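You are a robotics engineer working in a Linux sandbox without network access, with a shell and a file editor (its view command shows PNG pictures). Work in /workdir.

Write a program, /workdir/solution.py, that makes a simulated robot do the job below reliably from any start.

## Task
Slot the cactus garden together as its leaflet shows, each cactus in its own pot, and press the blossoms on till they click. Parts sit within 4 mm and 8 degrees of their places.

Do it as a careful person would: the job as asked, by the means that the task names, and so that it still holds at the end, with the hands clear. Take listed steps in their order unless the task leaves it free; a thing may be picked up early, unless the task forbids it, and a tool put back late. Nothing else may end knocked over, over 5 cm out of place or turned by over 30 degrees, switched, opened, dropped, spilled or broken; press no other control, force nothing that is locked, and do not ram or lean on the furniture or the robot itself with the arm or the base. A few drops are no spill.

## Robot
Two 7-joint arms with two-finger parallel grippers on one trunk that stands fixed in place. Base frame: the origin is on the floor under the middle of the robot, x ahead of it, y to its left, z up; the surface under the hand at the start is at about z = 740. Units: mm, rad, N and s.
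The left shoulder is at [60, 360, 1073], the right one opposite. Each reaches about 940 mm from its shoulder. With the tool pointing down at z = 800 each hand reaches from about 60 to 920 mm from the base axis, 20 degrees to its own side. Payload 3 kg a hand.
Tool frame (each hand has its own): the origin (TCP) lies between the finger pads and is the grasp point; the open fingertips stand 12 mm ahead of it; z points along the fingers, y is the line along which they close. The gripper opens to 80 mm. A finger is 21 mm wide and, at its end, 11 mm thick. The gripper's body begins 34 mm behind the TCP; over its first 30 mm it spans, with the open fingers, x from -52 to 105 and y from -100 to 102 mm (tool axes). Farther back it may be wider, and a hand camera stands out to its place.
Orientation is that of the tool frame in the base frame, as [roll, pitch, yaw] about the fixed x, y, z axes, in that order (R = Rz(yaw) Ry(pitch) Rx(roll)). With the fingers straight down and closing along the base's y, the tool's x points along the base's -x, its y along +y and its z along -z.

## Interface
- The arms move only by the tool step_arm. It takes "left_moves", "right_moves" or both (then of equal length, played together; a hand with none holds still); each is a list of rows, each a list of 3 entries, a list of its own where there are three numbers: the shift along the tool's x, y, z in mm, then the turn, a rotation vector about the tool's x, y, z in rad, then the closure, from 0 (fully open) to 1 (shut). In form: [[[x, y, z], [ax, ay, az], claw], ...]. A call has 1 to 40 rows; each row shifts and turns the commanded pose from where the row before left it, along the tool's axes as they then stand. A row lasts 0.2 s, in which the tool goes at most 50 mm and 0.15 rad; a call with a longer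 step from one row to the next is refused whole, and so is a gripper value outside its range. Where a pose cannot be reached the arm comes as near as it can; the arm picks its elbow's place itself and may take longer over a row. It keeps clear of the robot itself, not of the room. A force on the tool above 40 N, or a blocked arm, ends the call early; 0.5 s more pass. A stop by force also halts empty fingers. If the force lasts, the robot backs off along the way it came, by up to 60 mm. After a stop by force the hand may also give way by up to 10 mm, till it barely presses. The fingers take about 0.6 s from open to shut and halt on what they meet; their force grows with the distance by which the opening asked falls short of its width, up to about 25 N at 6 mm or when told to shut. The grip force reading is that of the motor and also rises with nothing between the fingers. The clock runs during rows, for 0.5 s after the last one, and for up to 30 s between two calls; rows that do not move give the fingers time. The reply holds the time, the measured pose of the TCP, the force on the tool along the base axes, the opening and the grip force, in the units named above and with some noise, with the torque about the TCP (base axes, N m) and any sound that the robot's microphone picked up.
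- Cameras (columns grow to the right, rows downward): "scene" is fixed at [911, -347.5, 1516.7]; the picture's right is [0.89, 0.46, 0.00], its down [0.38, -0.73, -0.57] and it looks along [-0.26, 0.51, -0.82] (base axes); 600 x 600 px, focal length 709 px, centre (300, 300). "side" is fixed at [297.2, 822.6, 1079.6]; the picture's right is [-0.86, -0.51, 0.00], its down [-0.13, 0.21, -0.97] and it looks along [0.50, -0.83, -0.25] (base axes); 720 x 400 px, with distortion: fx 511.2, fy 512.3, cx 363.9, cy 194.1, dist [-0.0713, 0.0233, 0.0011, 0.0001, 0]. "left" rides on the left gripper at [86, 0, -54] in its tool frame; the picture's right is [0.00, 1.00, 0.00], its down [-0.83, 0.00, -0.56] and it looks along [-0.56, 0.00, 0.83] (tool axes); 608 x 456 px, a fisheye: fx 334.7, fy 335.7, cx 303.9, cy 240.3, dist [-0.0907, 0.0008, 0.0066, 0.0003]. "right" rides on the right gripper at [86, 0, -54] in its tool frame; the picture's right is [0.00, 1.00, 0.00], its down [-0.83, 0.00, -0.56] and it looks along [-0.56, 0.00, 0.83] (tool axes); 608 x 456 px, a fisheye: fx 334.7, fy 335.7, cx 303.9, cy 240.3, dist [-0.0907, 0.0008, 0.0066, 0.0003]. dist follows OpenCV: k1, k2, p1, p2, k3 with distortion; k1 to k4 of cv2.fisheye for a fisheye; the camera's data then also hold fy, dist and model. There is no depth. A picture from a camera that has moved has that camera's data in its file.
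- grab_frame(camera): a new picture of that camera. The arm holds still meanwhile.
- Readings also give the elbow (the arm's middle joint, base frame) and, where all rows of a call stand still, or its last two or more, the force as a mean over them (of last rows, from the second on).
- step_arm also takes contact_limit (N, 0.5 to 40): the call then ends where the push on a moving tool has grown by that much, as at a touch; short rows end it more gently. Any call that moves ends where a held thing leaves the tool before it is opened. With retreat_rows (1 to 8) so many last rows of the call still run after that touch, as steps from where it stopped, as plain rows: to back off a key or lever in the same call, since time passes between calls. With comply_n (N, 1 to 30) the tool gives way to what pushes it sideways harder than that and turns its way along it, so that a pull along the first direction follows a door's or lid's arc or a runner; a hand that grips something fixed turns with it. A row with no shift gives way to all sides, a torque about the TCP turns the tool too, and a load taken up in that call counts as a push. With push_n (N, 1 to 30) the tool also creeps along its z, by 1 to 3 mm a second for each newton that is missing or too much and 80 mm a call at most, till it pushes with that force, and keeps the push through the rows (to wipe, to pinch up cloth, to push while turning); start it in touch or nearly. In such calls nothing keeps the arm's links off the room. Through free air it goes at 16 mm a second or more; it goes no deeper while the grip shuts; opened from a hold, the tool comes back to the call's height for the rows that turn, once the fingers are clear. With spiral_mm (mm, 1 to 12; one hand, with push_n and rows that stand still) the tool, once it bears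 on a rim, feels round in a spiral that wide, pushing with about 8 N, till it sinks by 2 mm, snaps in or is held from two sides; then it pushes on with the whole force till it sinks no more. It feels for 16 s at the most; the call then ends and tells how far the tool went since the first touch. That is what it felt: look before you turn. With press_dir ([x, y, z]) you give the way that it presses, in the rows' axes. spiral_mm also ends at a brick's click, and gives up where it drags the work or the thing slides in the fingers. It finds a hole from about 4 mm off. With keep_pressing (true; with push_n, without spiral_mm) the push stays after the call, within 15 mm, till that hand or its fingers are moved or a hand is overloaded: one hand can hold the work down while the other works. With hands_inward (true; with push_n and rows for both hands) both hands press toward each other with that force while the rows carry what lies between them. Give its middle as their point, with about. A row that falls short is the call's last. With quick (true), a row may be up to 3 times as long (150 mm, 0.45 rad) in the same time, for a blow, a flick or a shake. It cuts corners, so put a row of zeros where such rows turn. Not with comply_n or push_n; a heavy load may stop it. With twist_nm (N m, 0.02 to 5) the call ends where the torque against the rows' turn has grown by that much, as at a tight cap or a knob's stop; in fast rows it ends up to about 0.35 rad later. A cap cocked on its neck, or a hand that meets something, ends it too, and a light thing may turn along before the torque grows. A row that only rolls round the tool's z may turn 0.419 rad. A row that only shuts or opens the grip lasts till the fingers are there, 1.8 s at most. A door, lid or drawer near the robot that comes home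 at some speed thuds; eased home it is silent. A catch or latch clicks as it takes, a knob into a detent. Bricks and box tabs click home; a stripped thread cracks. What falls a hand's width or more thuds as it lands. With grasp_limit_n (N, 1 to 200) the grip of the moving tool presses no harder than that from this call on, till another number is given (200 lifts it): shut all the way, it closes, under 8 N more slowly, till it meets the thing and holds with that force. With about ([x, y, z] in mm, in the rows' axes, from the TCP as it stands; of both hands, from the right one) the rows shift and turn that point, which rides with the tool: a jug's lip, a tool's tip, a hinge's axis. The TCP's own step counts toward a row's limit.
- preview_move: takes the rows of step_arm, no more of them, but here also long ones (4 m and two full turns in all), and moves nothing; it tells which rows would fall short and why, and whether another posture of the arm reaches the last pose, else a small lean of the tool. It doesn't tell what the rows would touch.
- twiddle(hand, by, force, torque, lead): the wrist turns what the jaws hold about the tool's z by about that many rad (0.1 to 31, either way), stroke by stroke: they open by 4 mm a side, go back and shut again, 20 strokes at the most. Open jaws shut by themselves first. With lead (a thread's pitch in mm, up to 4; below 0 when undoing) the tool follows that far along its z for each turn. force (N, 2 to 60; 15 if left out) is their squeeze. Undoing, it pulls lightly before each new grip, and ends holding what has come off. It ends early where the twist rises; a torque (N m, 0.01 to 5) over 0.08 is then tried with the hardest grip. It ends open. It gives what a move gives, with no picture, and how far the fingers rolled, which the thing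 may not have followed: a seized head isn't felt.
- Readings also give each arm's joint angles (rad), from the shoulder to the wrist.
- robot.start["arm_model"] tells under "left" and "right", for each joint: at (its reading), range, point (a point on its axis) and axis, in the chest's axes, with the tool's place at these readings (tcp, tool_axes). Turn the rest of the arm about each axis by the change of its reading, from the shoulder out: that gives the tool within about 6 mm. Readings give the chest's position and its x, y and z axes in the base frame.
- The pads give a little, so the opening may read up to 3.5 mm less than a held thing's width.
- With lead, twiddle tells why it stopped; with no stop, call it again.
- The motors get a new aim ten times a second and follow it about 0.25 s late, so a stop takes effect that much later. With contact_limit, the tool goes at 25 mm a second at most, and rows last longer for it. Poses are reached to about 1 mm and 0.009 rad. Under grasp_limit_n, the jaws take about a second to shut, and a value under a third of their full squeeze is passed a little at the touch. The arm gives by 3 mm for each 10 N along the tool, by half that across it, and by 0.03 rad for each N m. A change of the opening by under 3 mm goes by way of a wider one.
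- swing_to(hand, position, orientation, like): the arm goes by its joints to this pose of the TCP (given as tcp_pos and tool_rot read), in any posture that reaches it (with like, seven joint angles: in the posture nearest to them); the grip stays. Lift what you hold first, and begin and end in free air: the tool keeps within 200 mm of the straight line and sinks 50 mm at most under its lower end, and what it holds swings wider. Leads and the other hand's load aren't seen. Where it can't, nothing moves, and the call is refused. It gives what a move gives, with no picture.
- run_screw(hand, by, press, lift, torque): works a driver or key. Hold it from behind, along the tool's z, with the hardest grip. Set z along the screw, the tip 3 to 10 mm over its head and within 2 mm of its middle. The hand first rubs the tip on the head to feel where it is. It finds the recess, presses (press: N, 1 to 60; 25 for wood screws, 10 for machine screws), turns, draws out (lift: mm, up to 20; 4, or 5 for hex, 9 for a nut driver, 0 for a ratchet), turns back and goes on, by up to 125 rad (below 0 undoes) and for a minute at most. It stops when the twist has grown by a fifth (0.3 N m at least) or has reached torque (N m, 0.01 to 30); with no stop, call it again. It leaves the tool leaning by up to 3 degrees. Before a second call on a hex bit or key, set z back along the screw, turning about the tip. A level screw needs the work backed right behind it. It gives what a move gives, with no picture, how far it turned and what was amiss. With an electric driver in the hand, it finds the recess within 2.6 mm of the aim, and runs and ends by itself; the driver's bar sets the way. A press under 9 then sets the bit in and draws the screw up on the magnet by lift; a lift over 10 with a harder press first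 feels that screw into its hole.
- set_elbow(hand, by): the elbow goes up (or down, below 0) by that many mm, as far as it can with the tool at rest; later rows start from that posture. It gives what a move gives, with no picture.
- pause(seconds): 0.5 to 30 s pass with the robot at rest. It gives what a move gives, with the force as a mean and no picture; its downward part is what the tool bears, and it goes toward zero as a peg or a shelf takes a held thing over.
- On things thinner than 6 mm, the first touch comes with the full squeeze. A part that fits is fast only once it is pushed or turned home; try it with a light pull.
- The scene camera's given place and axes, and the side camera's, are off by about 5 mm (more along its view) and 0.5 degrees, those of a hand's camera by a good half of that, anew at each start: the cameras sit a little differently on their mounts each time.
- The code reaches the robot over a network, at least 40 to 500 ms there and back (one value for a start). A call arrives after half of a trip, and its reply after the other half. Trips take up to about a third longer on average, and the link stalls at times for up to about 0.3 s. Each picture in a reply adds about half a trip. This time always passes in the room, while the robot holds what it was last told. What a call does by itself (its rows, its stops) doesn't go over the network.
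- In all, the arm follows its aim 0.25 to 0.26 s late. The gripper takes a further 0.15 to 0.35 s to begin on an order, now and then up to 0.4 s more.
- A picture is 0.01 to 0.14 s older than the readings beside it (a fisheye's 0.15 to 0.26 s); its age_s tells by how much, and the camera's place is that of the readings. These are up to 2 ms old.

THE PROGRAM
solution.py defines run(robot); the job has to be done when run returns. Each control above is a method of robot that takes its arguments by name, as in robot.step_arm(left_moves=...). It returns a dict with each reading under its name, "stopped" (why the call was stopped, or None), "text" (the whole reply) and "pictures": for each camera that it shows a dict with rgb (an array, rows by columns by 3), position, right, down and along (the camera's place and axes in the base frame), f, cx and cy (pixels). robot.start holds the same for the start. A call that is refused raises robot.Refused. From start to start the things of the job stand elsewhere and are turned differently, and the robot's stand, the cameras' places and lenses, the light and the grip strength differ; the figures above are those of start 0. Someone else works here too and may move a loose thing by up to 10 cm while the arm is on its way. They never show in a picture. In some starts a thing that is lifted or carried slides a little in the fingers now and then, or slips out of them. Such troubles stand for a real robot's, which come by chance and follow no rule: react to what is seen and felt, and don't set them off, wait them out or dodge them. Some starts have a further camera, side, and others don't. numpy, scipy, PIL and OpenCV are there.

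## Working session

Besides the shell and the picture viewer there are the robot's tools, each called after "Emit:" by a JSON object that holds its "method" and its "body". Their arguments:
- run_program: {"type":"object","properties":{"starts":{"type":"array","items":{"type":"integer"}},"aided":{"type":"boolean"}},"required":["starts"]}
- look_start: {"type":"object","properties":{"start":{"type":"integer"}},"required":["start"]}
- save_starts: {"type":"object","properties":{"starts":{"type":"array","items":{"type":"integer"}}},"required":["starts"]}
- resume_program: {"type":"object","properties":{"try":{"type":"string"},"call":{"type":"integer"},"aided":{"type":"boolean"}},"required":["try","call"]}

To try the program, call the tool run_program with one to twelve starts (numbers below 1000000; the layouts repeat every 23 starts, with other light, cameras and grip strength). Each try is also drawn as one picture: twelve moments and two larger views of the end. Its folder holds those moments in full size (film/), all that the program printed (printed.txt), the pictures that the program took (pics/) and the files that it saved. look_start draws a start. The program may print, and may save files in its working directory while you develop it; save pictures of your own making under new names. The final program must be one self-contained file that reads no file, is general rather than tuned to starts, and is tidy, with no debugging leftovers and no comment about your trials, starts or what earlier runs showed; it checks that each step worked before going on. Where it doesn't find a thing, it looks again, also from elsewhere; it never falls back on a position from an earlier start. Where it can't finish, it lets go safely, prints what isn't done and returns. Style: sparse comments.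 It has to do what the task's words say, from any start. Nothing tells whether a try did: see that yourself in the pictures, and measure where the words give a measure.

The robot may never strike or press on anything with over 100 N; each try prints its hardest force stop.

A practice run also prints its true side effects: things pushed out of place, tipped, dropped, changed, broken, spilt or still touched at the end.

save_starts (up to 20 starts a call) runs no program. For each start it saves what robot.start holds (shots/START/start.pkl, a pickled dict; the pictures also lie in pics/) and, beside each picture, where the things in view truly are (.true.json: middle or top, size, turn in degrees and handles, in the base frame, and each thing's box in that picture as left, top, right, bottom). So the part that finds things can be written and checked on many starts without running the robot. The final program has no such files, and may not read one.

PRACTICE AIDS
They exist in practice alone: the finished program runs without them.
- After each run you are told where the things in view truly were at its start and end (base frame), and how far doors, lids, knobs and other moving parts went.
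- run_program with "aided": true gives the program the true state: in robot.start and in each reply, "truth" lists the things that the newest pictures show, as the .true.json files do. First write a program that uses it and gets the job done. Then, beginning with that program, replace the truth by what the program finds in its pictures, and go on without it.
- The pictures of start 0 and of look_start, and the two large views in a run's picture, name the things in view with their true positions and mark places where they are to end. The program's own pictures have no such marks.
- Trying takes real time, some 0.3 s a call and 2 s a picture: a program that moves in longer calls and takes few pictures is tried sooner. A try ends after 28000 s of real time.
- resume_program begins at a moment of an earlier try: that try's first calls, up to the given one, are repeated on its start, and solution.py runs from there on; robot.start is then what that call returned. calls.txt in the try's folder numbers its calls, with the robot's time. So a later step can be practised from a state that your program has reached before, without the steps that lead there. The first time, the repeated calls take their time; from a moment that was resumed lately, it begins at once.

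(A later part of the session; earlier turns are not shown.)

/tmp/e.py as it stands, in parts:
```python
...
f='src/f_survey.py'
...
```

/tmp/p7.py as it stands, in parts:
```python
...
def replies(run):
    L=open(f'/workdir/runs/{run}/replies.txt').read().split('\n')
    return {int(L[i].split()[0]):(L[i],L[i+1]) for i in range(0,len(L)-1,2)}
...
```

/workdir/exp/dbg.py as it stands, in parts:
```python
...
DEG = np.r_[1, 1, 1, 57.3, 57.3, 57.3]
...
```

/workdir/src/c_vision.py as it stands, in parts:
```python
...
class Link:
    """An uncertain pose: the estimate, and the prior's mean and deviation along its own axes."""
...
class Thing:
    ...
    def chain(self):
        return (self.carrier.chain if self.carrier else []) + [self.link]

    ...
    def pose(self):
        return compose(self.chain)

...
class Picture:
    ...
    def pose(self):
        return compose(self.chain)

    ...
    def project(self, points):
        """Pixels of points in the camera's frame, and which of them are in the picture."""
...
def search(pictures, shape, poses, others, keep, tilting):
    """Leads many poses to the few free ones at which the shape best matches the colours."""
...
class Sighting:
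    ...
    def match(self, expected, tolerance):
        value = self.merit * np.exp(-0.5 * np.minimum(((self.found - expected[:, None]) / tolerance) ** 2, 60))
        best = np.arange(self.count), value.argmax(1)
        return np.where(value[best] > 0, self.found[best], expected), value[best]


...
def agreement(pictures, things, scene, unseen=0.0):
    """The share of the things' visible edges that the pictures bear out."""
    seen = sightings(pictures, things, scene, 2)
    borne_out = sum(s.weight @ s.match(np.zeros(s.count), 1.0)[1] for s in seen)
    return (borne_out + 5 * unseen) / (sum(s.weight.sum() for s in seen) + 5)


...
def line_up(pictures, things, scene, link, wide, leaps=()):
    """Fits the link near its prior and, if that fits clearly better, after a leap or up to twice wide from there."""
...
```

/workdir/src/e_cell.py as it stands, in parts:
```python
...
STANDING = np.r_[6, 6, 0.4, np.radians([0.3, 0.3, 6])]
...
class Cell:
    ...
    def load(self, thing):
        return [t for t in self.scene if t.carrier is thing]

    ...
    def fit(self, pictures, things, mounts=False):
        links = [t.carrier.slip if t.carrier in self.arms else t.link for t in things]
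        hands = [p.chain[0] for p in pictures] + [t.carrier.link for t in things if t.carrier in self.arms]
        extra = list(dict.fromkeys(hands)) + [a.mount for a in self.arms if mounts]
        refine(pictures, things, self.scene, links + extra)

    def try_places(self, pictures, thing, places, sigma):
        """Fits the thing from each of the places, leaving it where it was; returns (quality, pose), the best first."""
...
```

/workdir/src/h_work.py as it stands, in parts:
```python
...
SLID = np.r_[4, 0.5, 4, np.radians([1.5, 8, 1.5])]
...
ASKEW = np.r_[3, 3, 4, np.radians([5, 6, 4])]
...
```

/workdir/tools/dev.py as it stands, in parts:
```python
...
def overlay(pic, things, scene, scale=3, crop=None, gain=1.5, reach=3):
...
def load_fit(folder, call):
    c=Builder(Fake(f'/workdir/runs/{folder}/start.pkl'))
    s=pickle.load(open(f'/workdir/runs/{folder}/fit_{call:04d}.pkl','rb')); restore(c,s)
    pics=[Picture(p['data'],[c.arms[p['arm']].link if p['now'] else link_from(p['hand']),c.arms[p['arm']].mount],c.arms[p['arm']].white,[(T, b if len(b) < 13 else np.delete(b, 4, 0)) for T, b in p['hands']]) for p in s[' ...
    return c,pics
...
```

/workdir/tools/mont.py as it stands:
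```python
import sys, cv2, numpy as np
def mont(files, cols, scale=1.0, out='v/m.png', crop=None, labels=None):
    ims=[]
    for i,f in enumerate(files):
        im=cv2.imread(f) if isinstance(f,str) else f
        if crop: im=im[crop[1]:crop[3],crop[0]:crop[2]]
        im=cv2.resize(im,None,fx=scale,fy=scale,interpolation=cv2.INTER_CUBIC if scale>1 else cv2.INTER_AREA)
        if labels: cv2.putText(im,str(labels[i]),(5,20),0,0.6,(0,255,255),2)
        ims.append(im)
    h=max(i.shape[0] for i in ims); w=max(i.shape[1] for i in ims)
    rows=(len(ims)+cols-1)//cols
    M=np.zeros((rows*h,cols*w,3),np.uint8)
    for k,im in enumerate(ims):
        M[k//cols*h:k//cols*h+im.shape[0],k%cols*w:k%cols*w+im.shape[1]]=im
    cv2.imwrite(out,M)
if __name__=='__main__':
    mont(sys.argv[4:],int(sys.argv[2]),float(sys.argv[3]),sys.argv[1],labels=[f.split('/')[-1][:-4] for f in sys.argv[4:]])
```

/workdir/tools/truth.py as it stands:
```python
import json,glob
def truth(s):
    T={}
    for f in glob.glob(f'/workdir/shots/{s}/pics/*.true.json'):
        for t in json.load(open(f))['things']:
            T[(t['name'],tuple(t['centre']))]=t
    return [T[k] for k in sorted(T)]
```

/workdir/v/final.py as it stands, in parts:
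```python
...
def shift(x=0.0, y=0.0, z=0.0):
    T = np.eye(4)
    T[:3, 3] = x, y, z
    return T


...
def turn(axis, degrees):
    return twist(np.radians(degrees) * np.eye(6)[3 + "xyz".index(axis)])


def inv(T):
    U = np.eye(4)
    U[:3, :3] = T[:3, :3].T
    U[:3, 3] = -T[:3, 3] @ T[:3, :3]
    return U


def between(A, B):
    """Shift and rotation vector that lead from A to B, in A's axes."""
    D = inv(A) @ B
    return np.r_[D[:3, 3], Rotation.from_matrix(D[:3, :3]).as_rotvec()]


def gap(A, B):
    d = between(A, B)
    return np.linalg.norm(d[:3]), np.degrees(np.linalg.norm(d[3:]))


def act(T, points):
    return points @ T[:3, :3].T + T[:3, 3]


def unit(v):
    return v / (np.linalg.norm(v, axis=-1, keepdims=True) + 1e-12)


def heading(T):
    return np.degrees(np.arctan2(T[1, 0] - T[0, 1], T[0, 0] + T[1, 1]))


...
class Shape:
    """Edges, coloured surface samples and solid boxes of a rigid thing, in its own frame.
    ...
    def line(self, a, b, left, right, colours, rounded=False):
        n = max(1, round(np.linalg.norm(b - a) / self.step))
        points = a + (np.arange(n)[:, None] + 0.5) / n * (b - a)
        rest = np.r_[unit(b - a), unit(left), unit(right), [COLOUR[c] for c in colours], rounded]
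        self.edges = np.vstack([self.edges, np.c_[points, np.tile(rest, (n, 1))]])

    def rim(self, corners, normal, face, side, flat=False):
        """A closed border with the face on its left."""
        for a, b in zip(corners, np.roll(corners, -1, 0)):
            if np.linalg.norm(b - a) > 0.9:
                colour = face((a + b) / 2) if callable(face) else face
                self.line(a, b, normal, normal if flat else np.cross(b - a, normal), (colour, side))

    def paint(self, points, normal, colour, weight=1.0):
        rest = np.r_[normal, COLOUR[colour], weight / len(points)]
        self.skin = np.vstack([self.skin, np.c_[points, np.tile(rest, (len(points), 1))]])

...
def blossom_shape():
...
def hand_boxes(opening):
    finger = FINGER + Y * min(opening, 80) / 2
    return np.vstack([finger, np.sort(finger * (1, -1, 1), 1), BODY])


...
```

View /workdir/v/a.png

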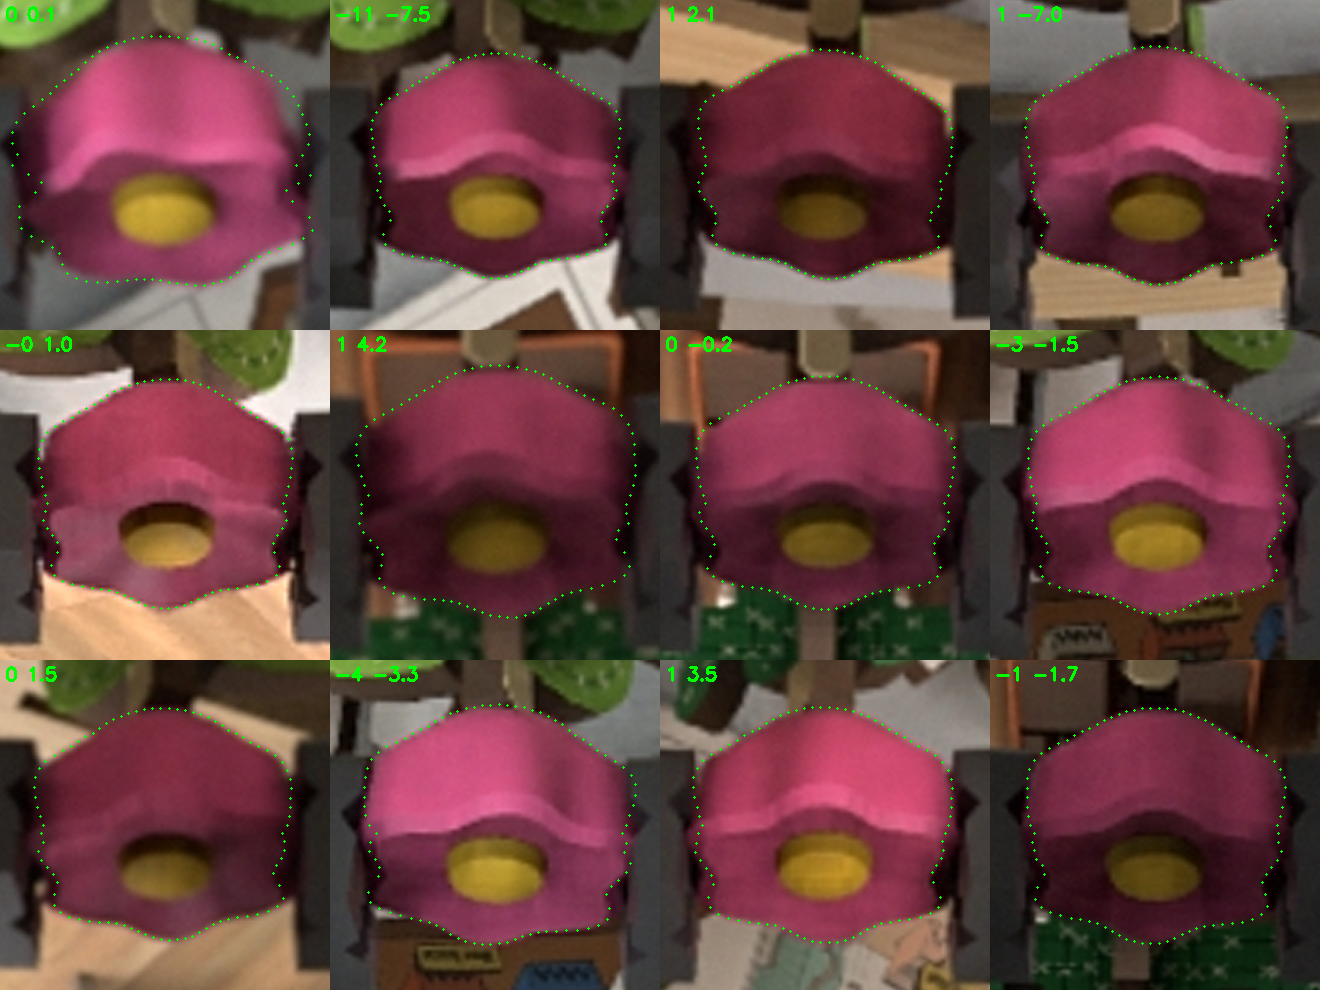

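```bash
cd /workdir && export OMP_NUM_THREADS=1 OPENBLAS_NUM_THREADS=1 && cat > tools/byaw_eval.py <<'EOF'
exec(open('/workdir/tools/dev.py').read())
D=pickle.load(open('/tmp/byaw2.pkl','rb'))
def variant(r0,k,z,stepdeg=10,near=True,eye=(4,14)):
    s = Shape([[(-9, -9, 0), (9, 9, 14)], [(-11, -12.5, 6), (11, 12.5, 13)]],
              1.5, "pink", [np.eye(4), turn("y", 90), turn("x", 180)], 30)
    a = np.radians(np.arange(0, 360, 10))
    ring = np.c_[np.sin(-a), np.cos(a), 0 * a]
    petals = ring * (10.3 + 2.4 * np.abs(np.cos(3 * a)))[:, None]
    b = np.radians(np.arange(0, 360, stepdeg))
    s.rim(np.c_[np.sin(-b), np.cos(b), 0 * b]*(r0*(1+k*np.cos(6*b)))[:,None] + z * Z, Z, "pink", "pink")
    for p, q in zip(ring[::2] * eye[0], np.roll(ring[::2] * eye[0], -1, 0)):
        s.line(p + eye[1] * Z, q + eye[1] * Z, Z, Z, ("yellow", "pink"))
    tips = petals[np.cos(6 * a) > 0]
    tiers, below = [0.58 * tips, 0.92 * tips + 5 * Z, tips + 13 * Z], np.tile(-Z, (len(tips), 1))
    for low, high in zip(tiers, tiers[1:]):
        walls = unit(np.cross(np.roll(low, -1, 0) - low, high - low))
        for i in range(len(tips)):
            s.line(low[i], high[i], walls[i - 1], walls[i], ("pink", "pink"), True)
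            s.line(low[i], low[i - 1], below[i - 1], walls[i - 1], ("pink", "pink"), True)
            s.paint(0.45 * (low + high)[i:i + 1], walls[i], "pink", 0.05)
        below = walls
    s.paint(ring[::4] * 7.5 + 13 * Z, Z, "pink")
    s.paint(ring[::9] * 2 + 14 * Z, Z, "yellow", 0.3)
    s.paint(ring[::4] * 21 + 13 * Z, Z, "pink", -0.6)
    s.hull = s.edges[::2, :3]
    return s
class C(Cell):
    def __init__(s): s.things={}
def evaluate(name,shape,bias=False):
    rng=np.random.default_rng(0); errs=[];Q=[];dz=[]
    for d in D:
        p=Picture(d['data'],[Link(np.eye(4),None)],d['white'],[(d['hand'],hand_boxes(d['width'])[:-1])])
        before=d['T']@turn('z',rng.choice([0,0,10,-10]))
        t=Thing('blossom',shape,before)
        places=[before@turn('z',sh*30) for sh in np.linspace(-0.53,0.53,9)]
        res=C().try_places([p],t,places,np.r_[np.array([0.16,0.16,0.06])*14,np.radians([2,2,6])])
        q,T=max(res,key=lambda r:r[0]*(1-bias*min(gap(before,r[1])[1],10)/60))
        e=between(d['T'],T)*DEG; errs.append((e[5]+30)%60-30); Q.append(q); dz.append(e[2])
    errs=np.array(errs); print(name,'median %.1f  >5: %d >8: %d'%(np.median(np.abs(errs)),(np.abs(errs)>5).sum(),(np.abs(errs)>8).sum()),'q %.2f min %.2f dz %.1f'%(np.mean(Q),min(Q),np.mean(dz)),np.sort(np.abs(errs))[-8:].round(),flush=True)
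    return errs
if __name__=='__main__':
    for a in sys.argv[1:]: eval(a)
EOF
(python3 tools/byaw_eval.py "evaluate('cur',blossom_shape(),True)" "evaluate('cur nobias',blossom_shape())" & python3 tools/byaw_eval.py "evaluate('11 .1 13',variant(11,0.1,13))" "evaluate('10.4 .1 14',variant(10.4,0.1,14))"; wait)
```

```text
11 .1 13 median 2.9  >5: 43 >8: 33 q 0.38 min 0.27 dz 0.7 [20. 22. 25. 25. 25. 28. 29. 29.]
cur median 4.8  >5: 54 >8: 36 q 0.38 min 0.27 dz 0.4 [13. 14. 14. 14. 14. 14. 15. 23.]
10.4 .1 14 median 1.1  >5: 12 >8: 8 q 0.42 min 0.29 dz 0.6 [ 9.  9.  9. 10. 16. 19. 22. 25.]
cur nobias median 2.1  >5: 26 >8: 18 q 0.39 min 0.27 dz 0.5 [15. 15. 17. 19. 21. 23. 24. 29.]
```

```bash
cd /workdir && export OMP_NUM_THREADS=1 OPENBLAS_NUM_THREADS=1 && E() { echo "evaluate('$1',variant($1))"; }; (python3 tools/byaw_eval.py "$(E 10.0,0.1,14)" "$(E 10.4,0.1,14.6)" "$(E 10.4,0.13,14)" "$(E '10.4,0.1,14,7.5')" "$(E '10.4,0.1,13.5')" & python3 tools/byaw_eval.py "$(E '10.4,0.1,14,eye=(3.7,14)')" "$(E '10.4,0.1,14,eye=(4,14.7)')" "$(E '10.4,0.1,14,eye=(4,13.3)')" "$(E '10.8,0.1,14')" "$(E '10.0,0.13,13.5')"; wait)
```

```text
10.0,0.1,14 median 1.0  >5: 11 >8: 6 q 0.42 min 0.28 dz 1.2 [ 7.  7.  9.  9. 18. 20. 21. 29.]
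10.4,0.1,14,eye=(3.7,14) median 1.1  >5: 15 >8: 8 q 0.43 min 0.29 dz 0.8 [ 8.  8.  9. 16. 18. 20. 21. 28.]
10.4,0.1,14,eye=(4,14.7) median 1.9  >5: 28 >8: 24 q 0.39 min 0.27 dz 0.3 [21. 21. 22. 23. 23. 23. 25. 26.]
10.4,0.1,14.6 median 1.0  >5: 7 >8: 5 q 0.45 min 0.31 dz -0.1 [ 5.  7.  7.  9. 10. 17. 22. 27.]
10.4,0.1,14,eye=(4,13.3) median 1.0  >5: 9 >8: 5 q 0.44 min 0.31 dz 1.2 [ 6.  8.  8.  9.  9. 19. 21. 22.]
10.4,0.13,14 median 1.3  >5: 8 >8: 4 q 0.43 min 0.29 dz 0.9 [ 6.  6.  6.  7.  8. 18. 21. 25.]
10.8,0.1,14 median 2.4  >5: 29 >8: 12 q 0.41 min 0.28 dz 0.2 [14. 14. 15. 16. 19. 19. 23. 27.]
10.4,0.1,14,7.5 median 1.0  >5: 10 >8: 6 q 0.43 min 0.30 dz 0.8 [ 7.  8.  8. 10. 18. 20. 22. 27.]
10.0,0.13,13.5 median 4.3  >5: 51 >8: 46 q 0.38 min 0.27 dz 0.4 [19. 19. 20. 20. 21. 24. 28. 30.]
10.4,0.1,13.5 median 3.0  >5: 35 >8: 27 q 0.39 min 0.26 dz 0.7 [21. 22. 22. 22. 22. 24. 25. 25.]
```

```bash
cd /workdir && export OMP_NUM_THREADS=1 OPENBLAS_NUM_THREADS=1 && E() { echo "print([(D[i]['folder'],D[i]['pl'],round(e)) for i,e in enumerate(evaluate('$1',variant($1))) if abs(e)>6])"; }; (python3 tools/byaw_eval.py "$(E '10.4,0.12,14,eye=(3.8,13)')" "$(E '10.4,0.12,14.4,eye=(3.8,13)')" "$(E '10.7,0.11,14,eye=(3.8,12.6)')" & python3 tools/byaw_eval.py "$(E '10.4,0.12,14.6,eye=(3.8,13.7)')" "$(E '10.7,0.12,14.6,eye=(3.8,13.5)')" "$(E '11,0.1,14,eye=(3.8,12.5)')"; wait)
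```

```text
10.4,0.12,14.6,eye=(3.8,13.7) median 1.2  >5: 8 >8: 7 q 0.43 min 0.30 dz 0.1 [ 6.  8.  8.  9.  9. 20. 21. 28.]
10.4,0.12,14,eye=(3.8,13) median 1.1  >5: 9 >8: 8 q 0.42 min 0.30 dz 1.3 [ 8.  8.  8.  9.  9. 20. 21. 27.]
[('028_start3', -11.13, -8), ('028_start6', 0.86, -9), ('029_start9', 0.22, -9), ('030_start26', -9.96, -8), ('036_start40', 0.72, 20), ('039_start61', -0.48, -21), ('039_start61', -0.38, -28)]
10.7,0.12,14.6,eye=(3.8,13.5) median 1.2  >5: 8 >8: 6 q 0.43 min 0.30 dz -0.2 [ 8.  8.  8.  9.  9. 19. 21. 27.]
[('028_start3', -11.13, -8), ('028_start3', -1.16, -9), ('028_start6', 0.86, -8), ('029_start9', 0.22, -9), ('030_start26', -9.96, -8), ('036_start40', 0.72, 20), ('039_start61', -0.48, -21), ('039_start61', -0.38, -27)]
10.4,0.12,14.4,eye=(3.8,13) median 0.9  >5: 9 >8: 7 q 0.40 min 0.28 dz 0.4 [ 7.  8.  8.  9. 20. 21. 22. 28.]
[('028_start3', -11.13, -8), ('028_start3', -1.16, -9), ('028_start6', 0.86, -8), ('029_start9', 0.22, -9), ('030_start26', -9.96, -8), ('036_start40', 0.72, 19), ('039_start61', -0.48, -21), ('039_start61', -0.38, -27)]
11,0.1,14,eye=(3.8,12.5) median 2.1  >5: 19 >8: 9 q 0.37 min 0.27 dz -0.1 [ 9.  9.  9. 14. 19. 19. 22. 29.]
[('028_start11', -0.48, 7), ('028_start3', -11.13, -9), ('028_start3', -1.16, -8), ('028_start4', -0.89, 6), ('028_start6', 0.86, -7), ('028_start6', 0.62, 14), ('029_start9', 0.22, -9), ('030_start23', 0.1, 7), ('030_start26', -9.96, -9), ('030_start28', 0.01, 9), ('030_start30', -0.65, 7), ('032_start33', -0.28, 22), ('036_start39', 1.1, 8), ('036_start40', 0.72, 19), ('039_start61', -0.48, -19), ('039_start61', -0.38, -29)]
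[('028_start3', -11.13, -8), ('028_start6', 0.86, -7), ('029_start9', 0.85, -21), ('029_start9', 0.22, -9), ('030_start26', -9.96, -8), ('036_start40', 0.72, 20), ('039_start61', -0.48, -22), ('039_start61', -0.38, -28)]
10.7,0.11,14,eye=(3.8,12.6) median 1.8  >5: 18 >8: 7 q 0.38 min 0.28 dz 0.5 [ 8. 10. 12. 12. 15. 21. 21. 28.]
[('028_start11', -0.18, 12), ('028_start11', -0.48, 7), ('028_start3', -11.13, -8), ('028_start3', -1.16, -8), ('028_start6', 0.86, -8), ('029_start2', 0.33, 6), ('029_start9', 0.22, -8), ('030_start26', -9.96, -7), ('030_start28', 0.01, 7), ('030_start28', -0.33, -10), ('032_start33', -0.28, 15), ('035_start35', 0.07, -7), ('036_start40', 0.72, 21), ('038_start104', 0.16, 12), ('039_start61', -0.48, -21), ('039_start61', -0.38, -28)]
```

```bash
cd /workdir && export OMP_NUM_THREADS=1 OPENBLAS_NUM_THREADS=1 && cat > /tmp/t.py <<'EOF'
__name__='x'
exec(open('/workdir/tools/byaw_eval.py').read())
want=[('028_start3', -11.13), ('028_start6', 0.86), ('029_start9', 0.22), ('030_start26', -9.96), ('036_start40', 0.72), ('039_start61', -0.48), ('039_start61', -0.38),('028_start3',-1.16)]
shape=variant(10.4,0.12,14,eye=(3.8,13.2)); ims=[]
for d in D:
    if (d['folder'],d['pl']) not in want: continue
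    p=Picture(d['data'],[Link(np.eye(4),None)],d['white'],[(d['hand'],hand_boxes(d['width'])[:-1])])
    t=Thing('blossom',shape,d['T'])
    res=C().try_places([p],t,[d['T']@turn('z',sh*30) for sh in np.linspace(-0.53,0.53,9)],np.r_[np.array([0.16,0.16,0.06])*14,np.radians([2,2,6])])
    print(d['folder'],[(round(q,2),round(between(d['T'],T)[5]*57.3)) for q,T in res])
    t.link.pose=res[0][1]
    uv=p.project(act(d['T'],np.array([[0,0,8]])))[0][0]; r=48
    im=cv2.resize(overlay(p,[t],[t],330/96,(uv[0]-r,uv[1]-r,uv[0]+r,uv[1]+r),gain=1.8),(330,330))
    cv2.putText(im,'%s %.0f'%(d['folder'],between(d['T'],t.pose)[5]*57.3),(5,20),0,0.6,(0,255,0),2); ims.append(im)
mont(ims,4,1,'/workdir/v/a.png')
EOF
python3 /tmp/t.py | sed 's/np.float64//g'
```

```text
028_start3 [((0.35), -7), ((0.35), -8), ((0.35), -8), ((0.35), -8), ((0.35), -7), ((0.35), -7), ((0.34), -7), ((0.27), 7), ((0.26), 14)]
028_start3 [((0.48), -5), ((0.48), -9), ((0.48), -10), ((0.47), -6), ((0.47), -7), ((0.47), -5), ((0.41), 5), ((0.4), 18), ((0.4), 3)]
028_start6 [((0.43), -7), ((0.43), -7), ((0.43), -7), ((0.43), -7), ((0.43), -7), ((0.42), -6), ((0.42), -6), ((0.42), -4), ((0.35), 21)]
029_start9 [((0.47), -9), ((0.46), 5), ((0.46), -18), ((0.45), -8), ((0.45), 17), ((0.45), 1), ((0.44), -3), ((0.44), 15), ((0.44), -1)]
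030_start26 [((0.42), -8), ((0.42), -8), ((0.41), -9), ((0.41), -9), ((0.4), -10), ((0.4), -10), ((0.33), 22), ((0.33), 9), ((0.32), 12)]
036_start40 [((0.36), 19), ((0.36), 19), ((0.36), 20), ((0.36), 18), ((0.27), -23), ((0.27), 7), ((0.25), -8), ((0.24), 3), ((0.24), -11)]
039_start61 [((0.36), -21), ((0.36), -21), ((0.36), -21), ((0.36), -21), ((0.32), 25), ((0.27), -6), ((0.24), 5), ((0.24), 10), ((0.23), 8)]
039_start61 [((0.37), -25), ((0.37), -25), ((0.36), -26), ((0.33), 29), ((0.32), -15), ((0.27), 7), ((0.27), 9), ((0.26), 7), ((0.26), -2)]
```

View /workdir/v/a.png

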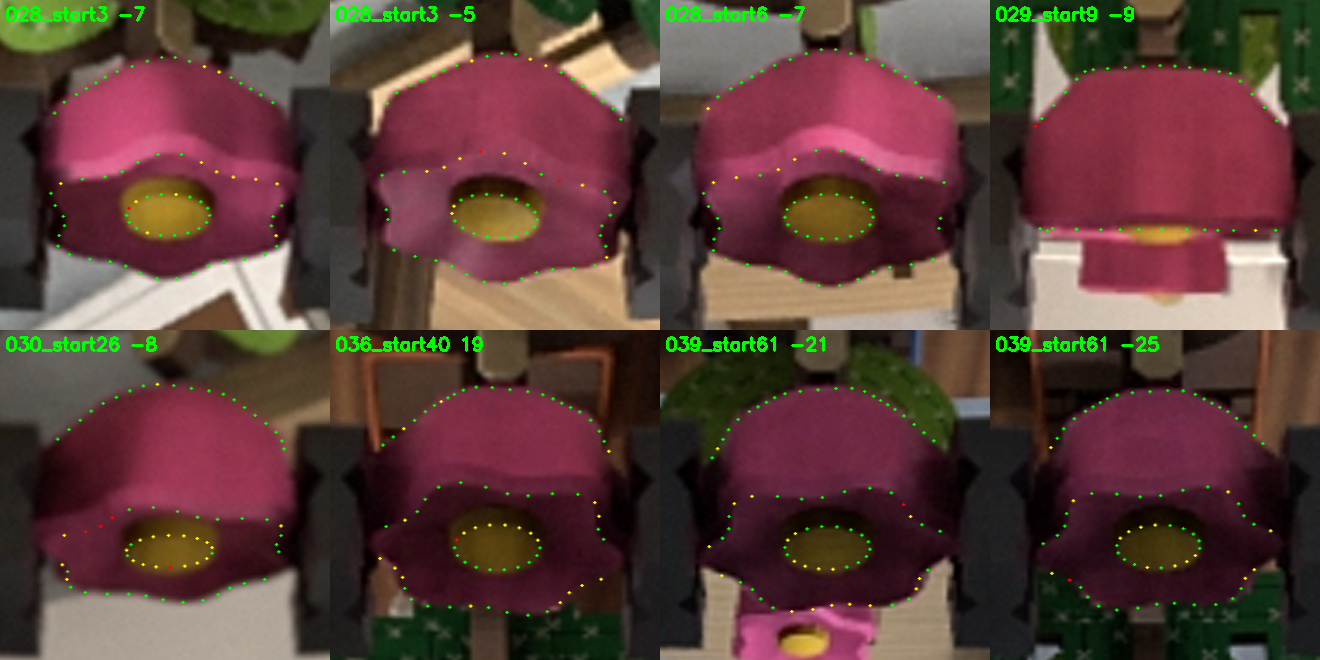

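```bash
cd /workdir && export OMP_NUM_THREADS=1 OPENBLAS_NUM_THREADS=1 && grep pink runs/039_start61/moves.txt | tail -24 | awk '{print $1,$4,$5,$6,$8}' | tr '\n' ';'; echo; cat > /tmp/t.py <<'EOF'
__name__='x'
exec(open('/workdir/tools/byaw_eval.py').read())
import os
log=keep=lambda *a:None
shapes={'old':blossom_shape(),'new':variant(10.4,0.12,14,eye=(3.8,13.2)),'new2':variant(10.6,0.11,13.8,eye=(3.8,13.2))}
R={k:[] for k in shapes}
folders=[d.split('/')[-1] for d in sorted(glob.glob('/workdir/runs/03[2-9]_start*')) if os.path.exists(d+'/moves.txt') and os.path.exists(d+'/log.txt')]
for folder in folders[int(sys.argv[1])::2]:
    st=pickle.load(open(f'/workdir/runs/{folder}/start.pkl','rb'))
    tr=[t for t in st.get('truth') or [] if t['name']=='pink blossom']
    fits=sorted(int(f[-8:-4]) for f in glob.glob(f'/workdir/runs/{folder}/fit_*.pkl'))
    if len(tr)<3 or not fits: continue
    c,pics=load_fit(folder,fits[0])
    if len(pics)<10: continue
    for k,shape in shapes.items():
        for i in range(3):
            t=c.things['blossom %d'%i]; t.shape=shape
            P=t.pose; P=shift(P[0,3],P[1,3],c.table+22)@turn('z',heading(P)+np.random.default_rng(i).uniform(-15,15))
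            res=c.try_places(pics,t,[P,P@turn('z',30)],STANDING); q,T=res[0]
            p=act(T,7*Z); x=min(tr,key=lambda x:np.linalg.norm(p-x['centre']))
            R[k].append(np.r_[p-x['centre'],(heading(T)-x['yaw']-90+30)%60-30,q])
for k,v in R.items():
    v=np.array(v); print(k,len(v),'mean',v.mean(0),'sd',v.std(0),'minq %.2f'%v[:,4].min(),'yaw',np.sort(np.abs(v[:,3]))[-6:].round())
EOF
python3 /tmp/t.py 0 & python3 /tmp/t.py 1; wait
```

```text
1 [696.0, -204.0, 769.0] 6.0;1 [704.0, -283.0, 769.0] 6.0;1 [663.0, -248.0, 769.0] 6.0;484 [704.0, -283.0, 794.0] 0.0;485 [704.0, -284.0, 818.0] 0.0;487 [704.0, -284.0, 911.0] 0.0;488 [706.0, 77.0, 912.0] -123.0;489 [706.0, 77.0, 888.0] -123.0;493 [706.0, 77.0, 865.0] -123.0;500 [707.0, 76.0, 853.0] -123.0;517 [696.0, -204.0, 796.0] 6.0;518 [697.0, -204.0, 821.0] 6.0;520 [696.0, -204.0, 913.0] 6.0;521 [709.0, -8.0, 910.0] 4.0;525 [710.0, -7.0, 892.0] 40.0;532 [711.0, -8.0, 879.0] 40.0;549 [663.0, -248.0, 793.0] 6.0;550 [662.0, -247.0, 819.0] 6.0;552 [663.0, -247.0, 891.0] 6.0;553 [713.0, -93.0, 891.0] 3.0;557 [715.0, -94.0, 871.0] 38.0;564 [715.0, -95.0, 859.0] 37.0;
old 33 mean [-0.53  0.31 -0.24  2.63  0.49] sd [ 0.37  0.36  0.29 29.49  0.01] minq 0.46 yaw [30. 30. 30. 30. 30. 30.]
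new 33 mean [-0.44  0.22  0.17 -2.72  0.44] sd [ 0.35  0.39  0.28 28.65  0.01] minq 0.40 yaw [30. 30. 30. 30. 30. 30.]
new2 33 mean [-0.37  0.24  0.17 -4.46  0.44] sd [ 0.35  0.41  0.28 28.19  0.01] minq 0.41 yaw [30. 30. 30. 30. 30. 30.]
old 36 mean [-0.39  0.15 -0.13 -8.25  0.49] sd [ 0.3   0.46  0.4  28.35  0.01] minq 0.46 yaw [30. 30. 30. 30. 30. 30.]
new 36 mean [-0.28  0.07  0.3  -6.56  0.44] sd [ 0.3   0.42  0.4  28.12  0.01] minq 0.41 yaw [30. 30. 30. 30. 30. 30.]
new2 36 mean [-0.22  0.08  0.29 -8.35  0.44] sd [ 0.3   0.42  0.39 27.47  0.01] minq 0.42 yaw [30. 30. 30. 30. 30. 30.]
```

```bash
cd /workdir && python3 - <<'EOF'
import re
def show(folder,a,b,side):
    L=open(f'runs/{folder}/replies.txt').read().split('\n')
    for h,t in zip(L[::2],L[1::2]):
        n=int(h.split()[0])
        if a<=n<=b:
            w=re.search(side+r'_gripper_width: ([\d.]+)',t); f=re.search(side+r'_finger_force: ([-\d.]+)',t); tt=re.search(r't: ([\d.]+)',t); r=re.search(side+r'_tool_rot: (\[.*?\])',t)
            print(h[:40].ljust(40),tt and tt[1],w and w[1],f and f[1],r and r[1])
show('039_start61',514,532,'right'); print(); show('039_start61',546,560,'right')
EOF
grep -n "pink" runs/036_start40/moves.txt runs/036_start41/moves.txt runs/030_start37/moves.txt | awk -F'[: ]' '{print substr($1,6,11),$3,$6,$7,$8,$10}' | awk '$5+0>780' | tr '\n' ';'
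```

```text
514 step_arm R n=6 {'contact_limit': 6}  1360.7 32.6 0.1 [-3.133, 0.002, -1.473]
515 step_arm R n=2 {}                    1361.8 32.6 0.0 [-3.132, 0.002, -1.473]
516 step_arm R n=1 {}                    1363.5 24.0 31.8 [-3.132, 0.002, -1.473]
517 step_arm R n=5 {'contact_limit': 10} 1365.2 24.0 32.3 [-3.132, 0.002, -1.473]
518 step_arm R n=4 {}                    1366.7 24.0 32.1 [-3.132, 0.002, -1.473]
519 grab_frame  n=0 {'camera': 'right'}  None None None None
520 swing_to  n=0 {'hand': 'right', 'pos 1369.6 24.0 32.2 [-3.133, 0.002, -1.473]
521 swing_to  n=0 {'hand': 'right', 'pos 1372.0 24.0 32.0 [-3.133, -0.019, -1.515]
522 swing_to  n=0 {'hand': 'left', 'posi 1376.1 24.0 31.9 [-3.133, -0.019, -1.517]
523 grab_frame  n=0 {'camera': 'right'}  None None None None
524 grab_frame  n=0 {'camera': 'left'}   None None None None
525 step_arm R n=2 {'contact_limit': 8}  1384.1 23.5 32.4 [-3.13, -0.032, -1.52]
526 step_arm R n=2 {}                    1385.2 23.5 32.0 [-3.13, -0.032, -1.52]
527 grab_frame  n=0 {'camera': 'right'}  None None None None
528 grab_frame  n=0 {'camera': 'left'}   None None None None
529 step_arm R n=1 {'contact_limit': 8}  1391.4 23.5 32.0 [-3.127, 0.008, -1.517]
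530 step_arm R n=2 {}                    1392.5 23.5 32.5 [-3.127, 0.008, -1.517]
531 preview_move R n=1 {}                None None None None
532 step_arm R n=13 {'contact_limit': 4} 1396.4 23.5 32.2 [-3.129, 0.006, -1.517]

546 step_arm R n=7 {'contact_limit': 6}  1432.6 32.2 0.1 [-3.126, 0.009, -1.469]
547 step_arm R n=2 {}                    1433.7 32.2 0.0 [-3.124, 0.009, -1.469]
548 step_arm R n=1 {}                    1434.8 23.7 32.1 [-3.132, 0.002, -1.47]
549 step_arm R n=5 {'contact_limit': 10} 1436.5 23.7 31.8 [-3.132, 0.002, -1.47]
550 step_arm R n=4 {}                    1438.0 23.7 31.9 [-3.132, 0.002, -1.47]
551 grab_frame  n=0 {'camera': 'right'}  None None None None
552 swing_to  n=0 {'hand': 'right', 'pos 1440.6 23.7 31.7 [-3.131, 0.011, -1.469]
553 swing_to  n=0 {'hand': 'right', 'pos 1442.3 23.7 32.0 [-3.132, -0.008, -1.522]
554 swing_to  n=0 {'hand': 'left', 'posi 1446.1 23.7 32.0 [-3.132, -0.008, -1.523]
555 grab_frame  n=0 {'camera': 'right'}  None None None None
556 grab_frame  n=0 {'camera': 'left'}   None None None None
557 step_arm R n=3 {'contact_limit': 8}  1452.9 23.3 31.5 [3.139, -0.027, -1.525]
558 step_arm R n=2 {}                    1454.0 23.3 32.0 [3.139, -0.027, -1.525]
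559 grab_frame  n=0 {'camera': 'right'}  None None None None
560 grab_frame  n=0 {'camera': 'left'}   None None None None
036_start40 422 [653.0, -124.0, 795.0] -3.0;036_start40 423 [652.0, -124.0, 820.0] -3.0;036_start40 425 [653.0, -124.0, 911.0] -3.0;036_start40 426 [704.0, 171.0, 912.0] 1.0;036_start40 427 [705.0, 170.0, 885.0] 1.0;036_start40 433 [705.0, 172.0, 866.0] -39.0;036_start40 440 [707.0, 170.0, 853.0] -39.0;036_start40 441 [706.0, 173.0, 853.0] -39.0;036_start40 457 [614.0, -162.0, 793.0] -3.0;036_start40 458 [615.0, -160.0, 819.0] -3.0;036_start40 460 [615.0, -161.0, 911.0] -3.0;036_start40 461 [705.0, 83.0, 910.0] 1.0;036_start40 466 [706.0, 83.0, 893.0] 1.0;036_start40 470 [704.0, 82.0, 889.0] 1.0;036_start40 473 [705.0, 81.0, 886.0] 1.0;036_start40 477 [705.0, 83.0, 879.0] 1.0;036_start40 478 [705.0, 86.0, 879.0] 1.0;036_start41 418 [640.0, -218.0, 795.0] -16.0;036_start41 419 [641.0, -219.0, 820.0] -15.0;036_start41 421 [641.0, -219.0, 912.0] -15.0;036_start41 422 [714.0, 86.0, 911.0] -79.0;036_start41 423 [715.0, 85.0, 887.0] -80.0;036_start41 427 [715.0, 86.0, 865.0] -79.0;036_start41 434 [717.0, 86.0, 853.0] -79.0;036_start41 452 [607.0, -263.0, 795.0] 6.0;036_start41 453 [608.0, -262.0, 819.0] 6.0;036_start41 455 [607.0, -262.0, 911.0] 6.0;036_start41 456 [714.0, -5.0, 911.0] -60.0;036_start41 460 [713.0, -5.0, 890.0] -59.0;036_start41 467 [713.0, -5.0, 879.0] -60.0;036_start41 484 [649.0, -299.0, 794.0] 6.0;036_start41 485 [648.0, -298.0, 819.0] 6.0;036_start41 487 [648.0, -299.0, 892.0] 6.0;036_start41 488 [713.0, -89.0, 891.0] -1.0;036_start41 492 [714.0, -89.0, 873.0] -1.0;036_start41 496 [713.0, -88.0, 870.0] -1.0;036_start41 499 [713.0, -88.0, 859.0] -1.0;036_start41 500 [714.0, -91.0, 859.0] -1.0;030_start37 480 [666.0, -116.0, 795.0] 6.0;030_start37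 481 [666.0, -116.0, 820.0] 6.0;030_start37 483 [665.0, -116.0, 912.0] 6.0;030_start37 484 [714.0, 146.0, 911.0] -118.0;030_start37 485 [714.0, 146.0, 884.0] -118.0;030_start37 490 [714.0, 142.0, 864.0] -118.0;030_start37 497 [714.0, 144.0, 853.0] -118.0;030_start37 498 [715.0, 148.0, 853.0] -118.0;030_start37 514 [629.0, -156.0, 794.0] 1.0;030_start37 515 [629.0, -156.0, 819.0] 1.0;030_start37 517 [628.0, -157.0, 911.0] 1.0;030_start37 518 [711.0, 60.0, 910.0] -4.0;030_start37 522 [710.0, 58.0, 891.0] -4.0;030_start37 529 [712.0, 60.0, 879.0] -4.0;030_start37 545 [666.0, -197.0, 794.0] 1.0;030_start37 546 [667.0, -196.0, 819.0] 1.0;030_start37 548 [666.0, -196.0, 891.0] 1.0;030_start37 549 [706.0, -28.0, 891.0] 38.0;030_start37 553 [707.0, -28.0, 872.0] 38.0;030_start37 560 [707.0, -26.0, 867.0] 38.0;030_start37 561 [707.0, -28.0, 859.0] 38.0;
```

```bash
cd /workdir && export OMP_NUM_THREADS=1 OPENBLAS_NUM_THREADS=1 && cat > tools/bl_cache.py <<'EOF'
# small cases: (kind, thing pose, pictures' data+pose+hands, scene poses)
exec(open('/workdir/tools/dev.py').read())
import os,re
cases=[]
for d in sorted(glob.glob('/workdir/runs/03[0-9]_start*')):
    if not os.path.exists(d+'/log.txt'): continue
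    folder=d.split('/')[-1]
    fits=sorted(int(f[-8:-4]) for f in glob.glob(d+'/fit_*.pkl'))
    txt=open(d+'/log.txt').read()
    if not fits: continue
    mv=[]
    if os.path.exists(d+'/moves.txt'):
        for l in open(d+'/moves.txt'):
            m=re.match(r'(\d+) pink blossom \[(.*?)\] yaw (\S+) tilt (\S+)',l)
            if m: mv.append((int(m[1]),np.array(eval(m[2])),float(m[3])))
    if not mv: continue
    for m in re.finditer(r'#(\d+) (blossom \d) done',txt):
        n=int(m[1]); f=[x for x in fits if x<=n]
        if n-f[-1]<2 and len(f)>6: cases.append((folder,m[2],f[-6:],[x for x in mv if x[0]<=n]))
pickle.dump(cases,open('/tmp/blc.pkl','wb')); print(len(cases))
EOF
python3 tools/bl_cache.py; cat > tools/bl_eval.py <<'EOF'
__name__='x'
exec(open('/workdir/tools/byaw_eval.py').read())
log=keep=lambda *a:None
def full(rim=(10.4,0.12,14),eye=(3.8,13.2),tiers=((7.3,0,0),(11.3,0.04,5),(11.5,0.1,12)),lobed=True):
    s = Shape([[(-9, -9, 0), (9, 9, 14)], [(-11, -12.5, 6), (11, 12.5, 13)]],
              1.5, "pink", [np.eye(4), turn("y", 90), turn("x", 180)], 30)
    a = np.radians(np.arange(0, 360, 10))
    ring = np.c_[np.sin(-a), np.cos(a), 0 * a]
    T = [ring * (r * (1 + k * np.cos(6 * a)))[:, None] + z * Z for r, k, z in tiers + (rim,)]
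    s.rim(T[-1], Z, "pink", "pink")
    for p, q in zip(ring[::2] * eye[0], np.roll(ring[::2] * eye[0], -1, 0)):
        s.line(p + eye[1] * Z, q + eye[1] * Z, Z, Z, ("yellow", "pink"))
    if not lobed: T=[t[np.cos(6*a)>0] for t in T]
    below = np.tile(-Z, (len(T[0]), 1))
    for low, high in zip(T, T[1:]):
        walls = unit(np.cross(np.roll(low, -1, 0) - low, high - low))
        for i in range(len(low)):
            if not lobed or np.cos(6*a[i])>0:
                s.line(low[i], high[i], walls[i - 1], walls[i], ("pink", "pink"), True)
                if high is not T[-1]: s.paint(0.45 * (low + high)[i:i + 1], walls[i], "pink", 0.05)
            s.line(low[i], low[i - 1], below[i - 1], walls[i - 1], ("pink", "pink"), True)
        below = walls
    s.paint(ring[::4] * 7.5 + 13 * Z, Z, "pink")
    s.paint(ring[::9] * 2 + 14 * Z, Z, "yellow", 0.3)
    s.paint(ring[::4] * 21 + 13 * Z, Z, "pink", -0.6)
    s.hull = s.edges[::2, :3]
    return s
def run_all(shapes,part=0,parts=1):
    cases=pickle.load(open('/tmp/blc.pkl','rb'))[part::parts]; R=collections.defaultdict(list)
    for folder,name,calls,mv in cases:
        for call in calls:
            c,pics=load_fit(folder,call); t=c.things[name]
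            kind='held' if t.carrier in c.arms else 'rack%d'%len(pics) if t.carrier and 'rack' in t.carrier.name else 'placed' if t.carrier else None
            if not kind or len(pics)>3 or min(np.linalg.norm(p.pose[:3,3]-t.pose[:3,3]) for p in pics)>400: continue
            links=[x.link for x in c.scene]+[a.slip for a in c.arms]+[p.chain[0] for p in pics]; saved=[(l.pose,l.mean) for l in links]
            for k,shape in shapes.items():
                for l,(a,b) in zip(links,saved): l.pose,l.mean=a,b
                for i in range(3): c.things['blossom %d'%i].shape=shape
                link=t.carrier.slip if kind=='held' else t.link
                line_up(pics,[t],c.scene,link,SLID if kind=='held' else ASKEW); c.fit(pics,[t])
                p=act(t.pose,7*Z); x=min([m for m in mv if m[0]<=call],key=lambda m:np.linalg.norm(m[1]-p))
                rel=act(inv(t.carrier.pose),p) if kind!='held' else act(inv(t.carrier.pose@t.carrier.slip.mean),p)
                R[kind,k].append(np.r_[agreement(pics,[t],c.scene,0.3),p-x[1],abs((heading(t.pose)-x[2]+30)%60-30)])
    for (kind,k),v in sorted(R.items()):
        v=np.array(v); print(kind.ljust(7),k.ljust(8),len(v),'agree %.2f min'%v[:,0].mean(),np.sort(v[:,0])[:3],'err',np.median(v[:,1:4],0),'mad',np.median(np.abs(v[:,1:4]-np.median(v[:,1:4],0)),0),'yaw med %.1f'%np.median(v[:,4]),flush=True)
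for a in sys.argv[1:]: exec(a)
EOF
S="S={'old':blossom_shape(),'rim':variant(10.4,0.12,14,eye=(3.8,13.2)),'lobed':full(),'hull':full(lobed=False),'lobed2':full(tiers=((7.3,0,0),(10.8,0.08,5),(11.5,0.11,12.5)))}"
time (python3 tools/bl_eval.py "$S" "run_all(S,0,2)" > /tmp/o1.txt & python3 tools/bl_eval.py "$S" "[evaluate(k,S[k],True) for k in list(S)[1:]]" > /tmp/o2.txt; wait); cat /tmp/o1.txt /tmp/o2.txt
```

```text
92
held    hull     76 agree 0.44 min [0.27 0.32 0.32] err [ 0.1  -0.25  1.  ] mad [0.63 1.85 0.49] yaw med 0.7
held    lobed    76 agree 0.45 min [0.31 0.34 0.35] err [ 0.06 -0.26  0.97] mad [0.64 1.84 0.43] yaw med 0.7
held    lobed2   76 agree 0.45 min [0.3  0.34 0.35] err [ 0.03 -0.1   1.03] mad [0.67 1.99 0.38] yaw med 0.7
held    old      76 agree 0.38 min [0.31 0.31 0.32] err [ 0.09 -0.26  0.53] mad [0.56 1.37 0.48] yaw med 1.0
held    rim      76 agree 0.42 min [0.28 0.31 0.33] err [ 0.06 -0.24  1.1 ] mad [0.7  1.91 0.57] yaw med 0.6
placed  hull     38 agree 0.41 min [0.32 0.36 0.36] err [-0.19  0.01  0.25] mad [0.76 1.2  0.27] yaw med 1.0
placed  lobed    38 agree 0.40 min [0.32 0.35 0.36] err [-0.16  0.07  0.24] mad [0.72 1.28 0.28] yaw med 1.3
placed  lobed2   38 agree 0.46 min [0.31 0.32 0.34] err [-0.18 -0.03  0.24] mad [0.7  1.7  0.26] yaw med 0.7
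placed  old      38 agree 0.45 min [0.35 0.39 0.4 ] err [-0.19 -0.12  0.21] mad [0.77 0.97 0.27] yaw med 0.7
placed  rim      38 agree 0.39 min [0.34 0.35 0.35] err [-0.16 -0.07  0.22] mad [0.77 1.14 0.28] yaw med 1.1
rack1   hull     41 agree 0.44 min [0.38 0.39 0.39] err [-0.15 -0.17 -0.05] mad [0.41 0.65 0.24] yaw med 0.6
rack1   lobed    41 agree 0.44 min [0.38 0.38 0.38] err [-0.27 -0.22 -0.05] mad [0.5  0.69 0.24] yaw med 0.6
rack1   lobed2   41 agree 0.44 min [0.37 0.39 0.39] err [-0.28 -0.2  -0.06] mad [0.48 0.72 0.24] yaw med 0.6
rack1   old      41 agree 0.48 min [0.43 0.43 0.44] err [-0.24 -0.21 -0.07] mad [0.43 0.64 0.22] yaw med 0.5
rack1   rim      41 agree 0.42 min [0.36 0.37 0.37] err [-0.22 -0.2  -0.03] mad [0.43 0.65 0.27] yaw med 0.6
rack2   hull     87 agree 0.38 min [0.3 0.3 0.3] err [-0.    0.08 -0.08] mad [0.37 0.88 0.31] yaw med 0.6
rack2   lobed    87 agree 0.37 min [0.3 0.3 0.3] err [ 0.02  0.12 -0.08] mad [0.38 0.84 0.31] yaw med 0.6
rack2   lobed2   87 agree 0.37 min [0.3 0.3 0.3] err [-0.01  0.06 -0.04] mad [0.35 0.96 0.27] yaw med 0.6
rack2   old      87 agree 0.42 min [0.28 0.29 0.3 ] err [-0.04  0.03 -0.09] mad [0.36 0.87 0.3 ] yaw med 0.5
rack2   rim      87 agree 0.37 min [0.3 0.3 0.3] err [-0.    0.06 -0.08] mad [0.37 0.83 0.31] yaw med 0.6
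rim median 1.3  >5: 11 >8: 5 q 0.43 min 0.29 dz 1.4 [ 8.  8.  8. 11. 14. 14. 21. 27.]
lobed median 1.3  >5: 15 >8: 8 q 0.44 min 0.30 dz 1.1 [ 8.  9. 10. 11. 11. 16. 16. 20.]
hull median 1.4  >5: 16 >8: 10 q 0.43 min 0.29 dz 1.2 [ 9. 10. 10. 11. 11. 16. 22. 27.]
lobed2 median 1.1  >5: 13 >8: 9 q 0.44 min 0.28 dz 1.2 [ 9. 12. 12. 13. 13. 13. 20. 27.]
real	6m43.406s
user	9m32.806s
sys	0m13.710s
```

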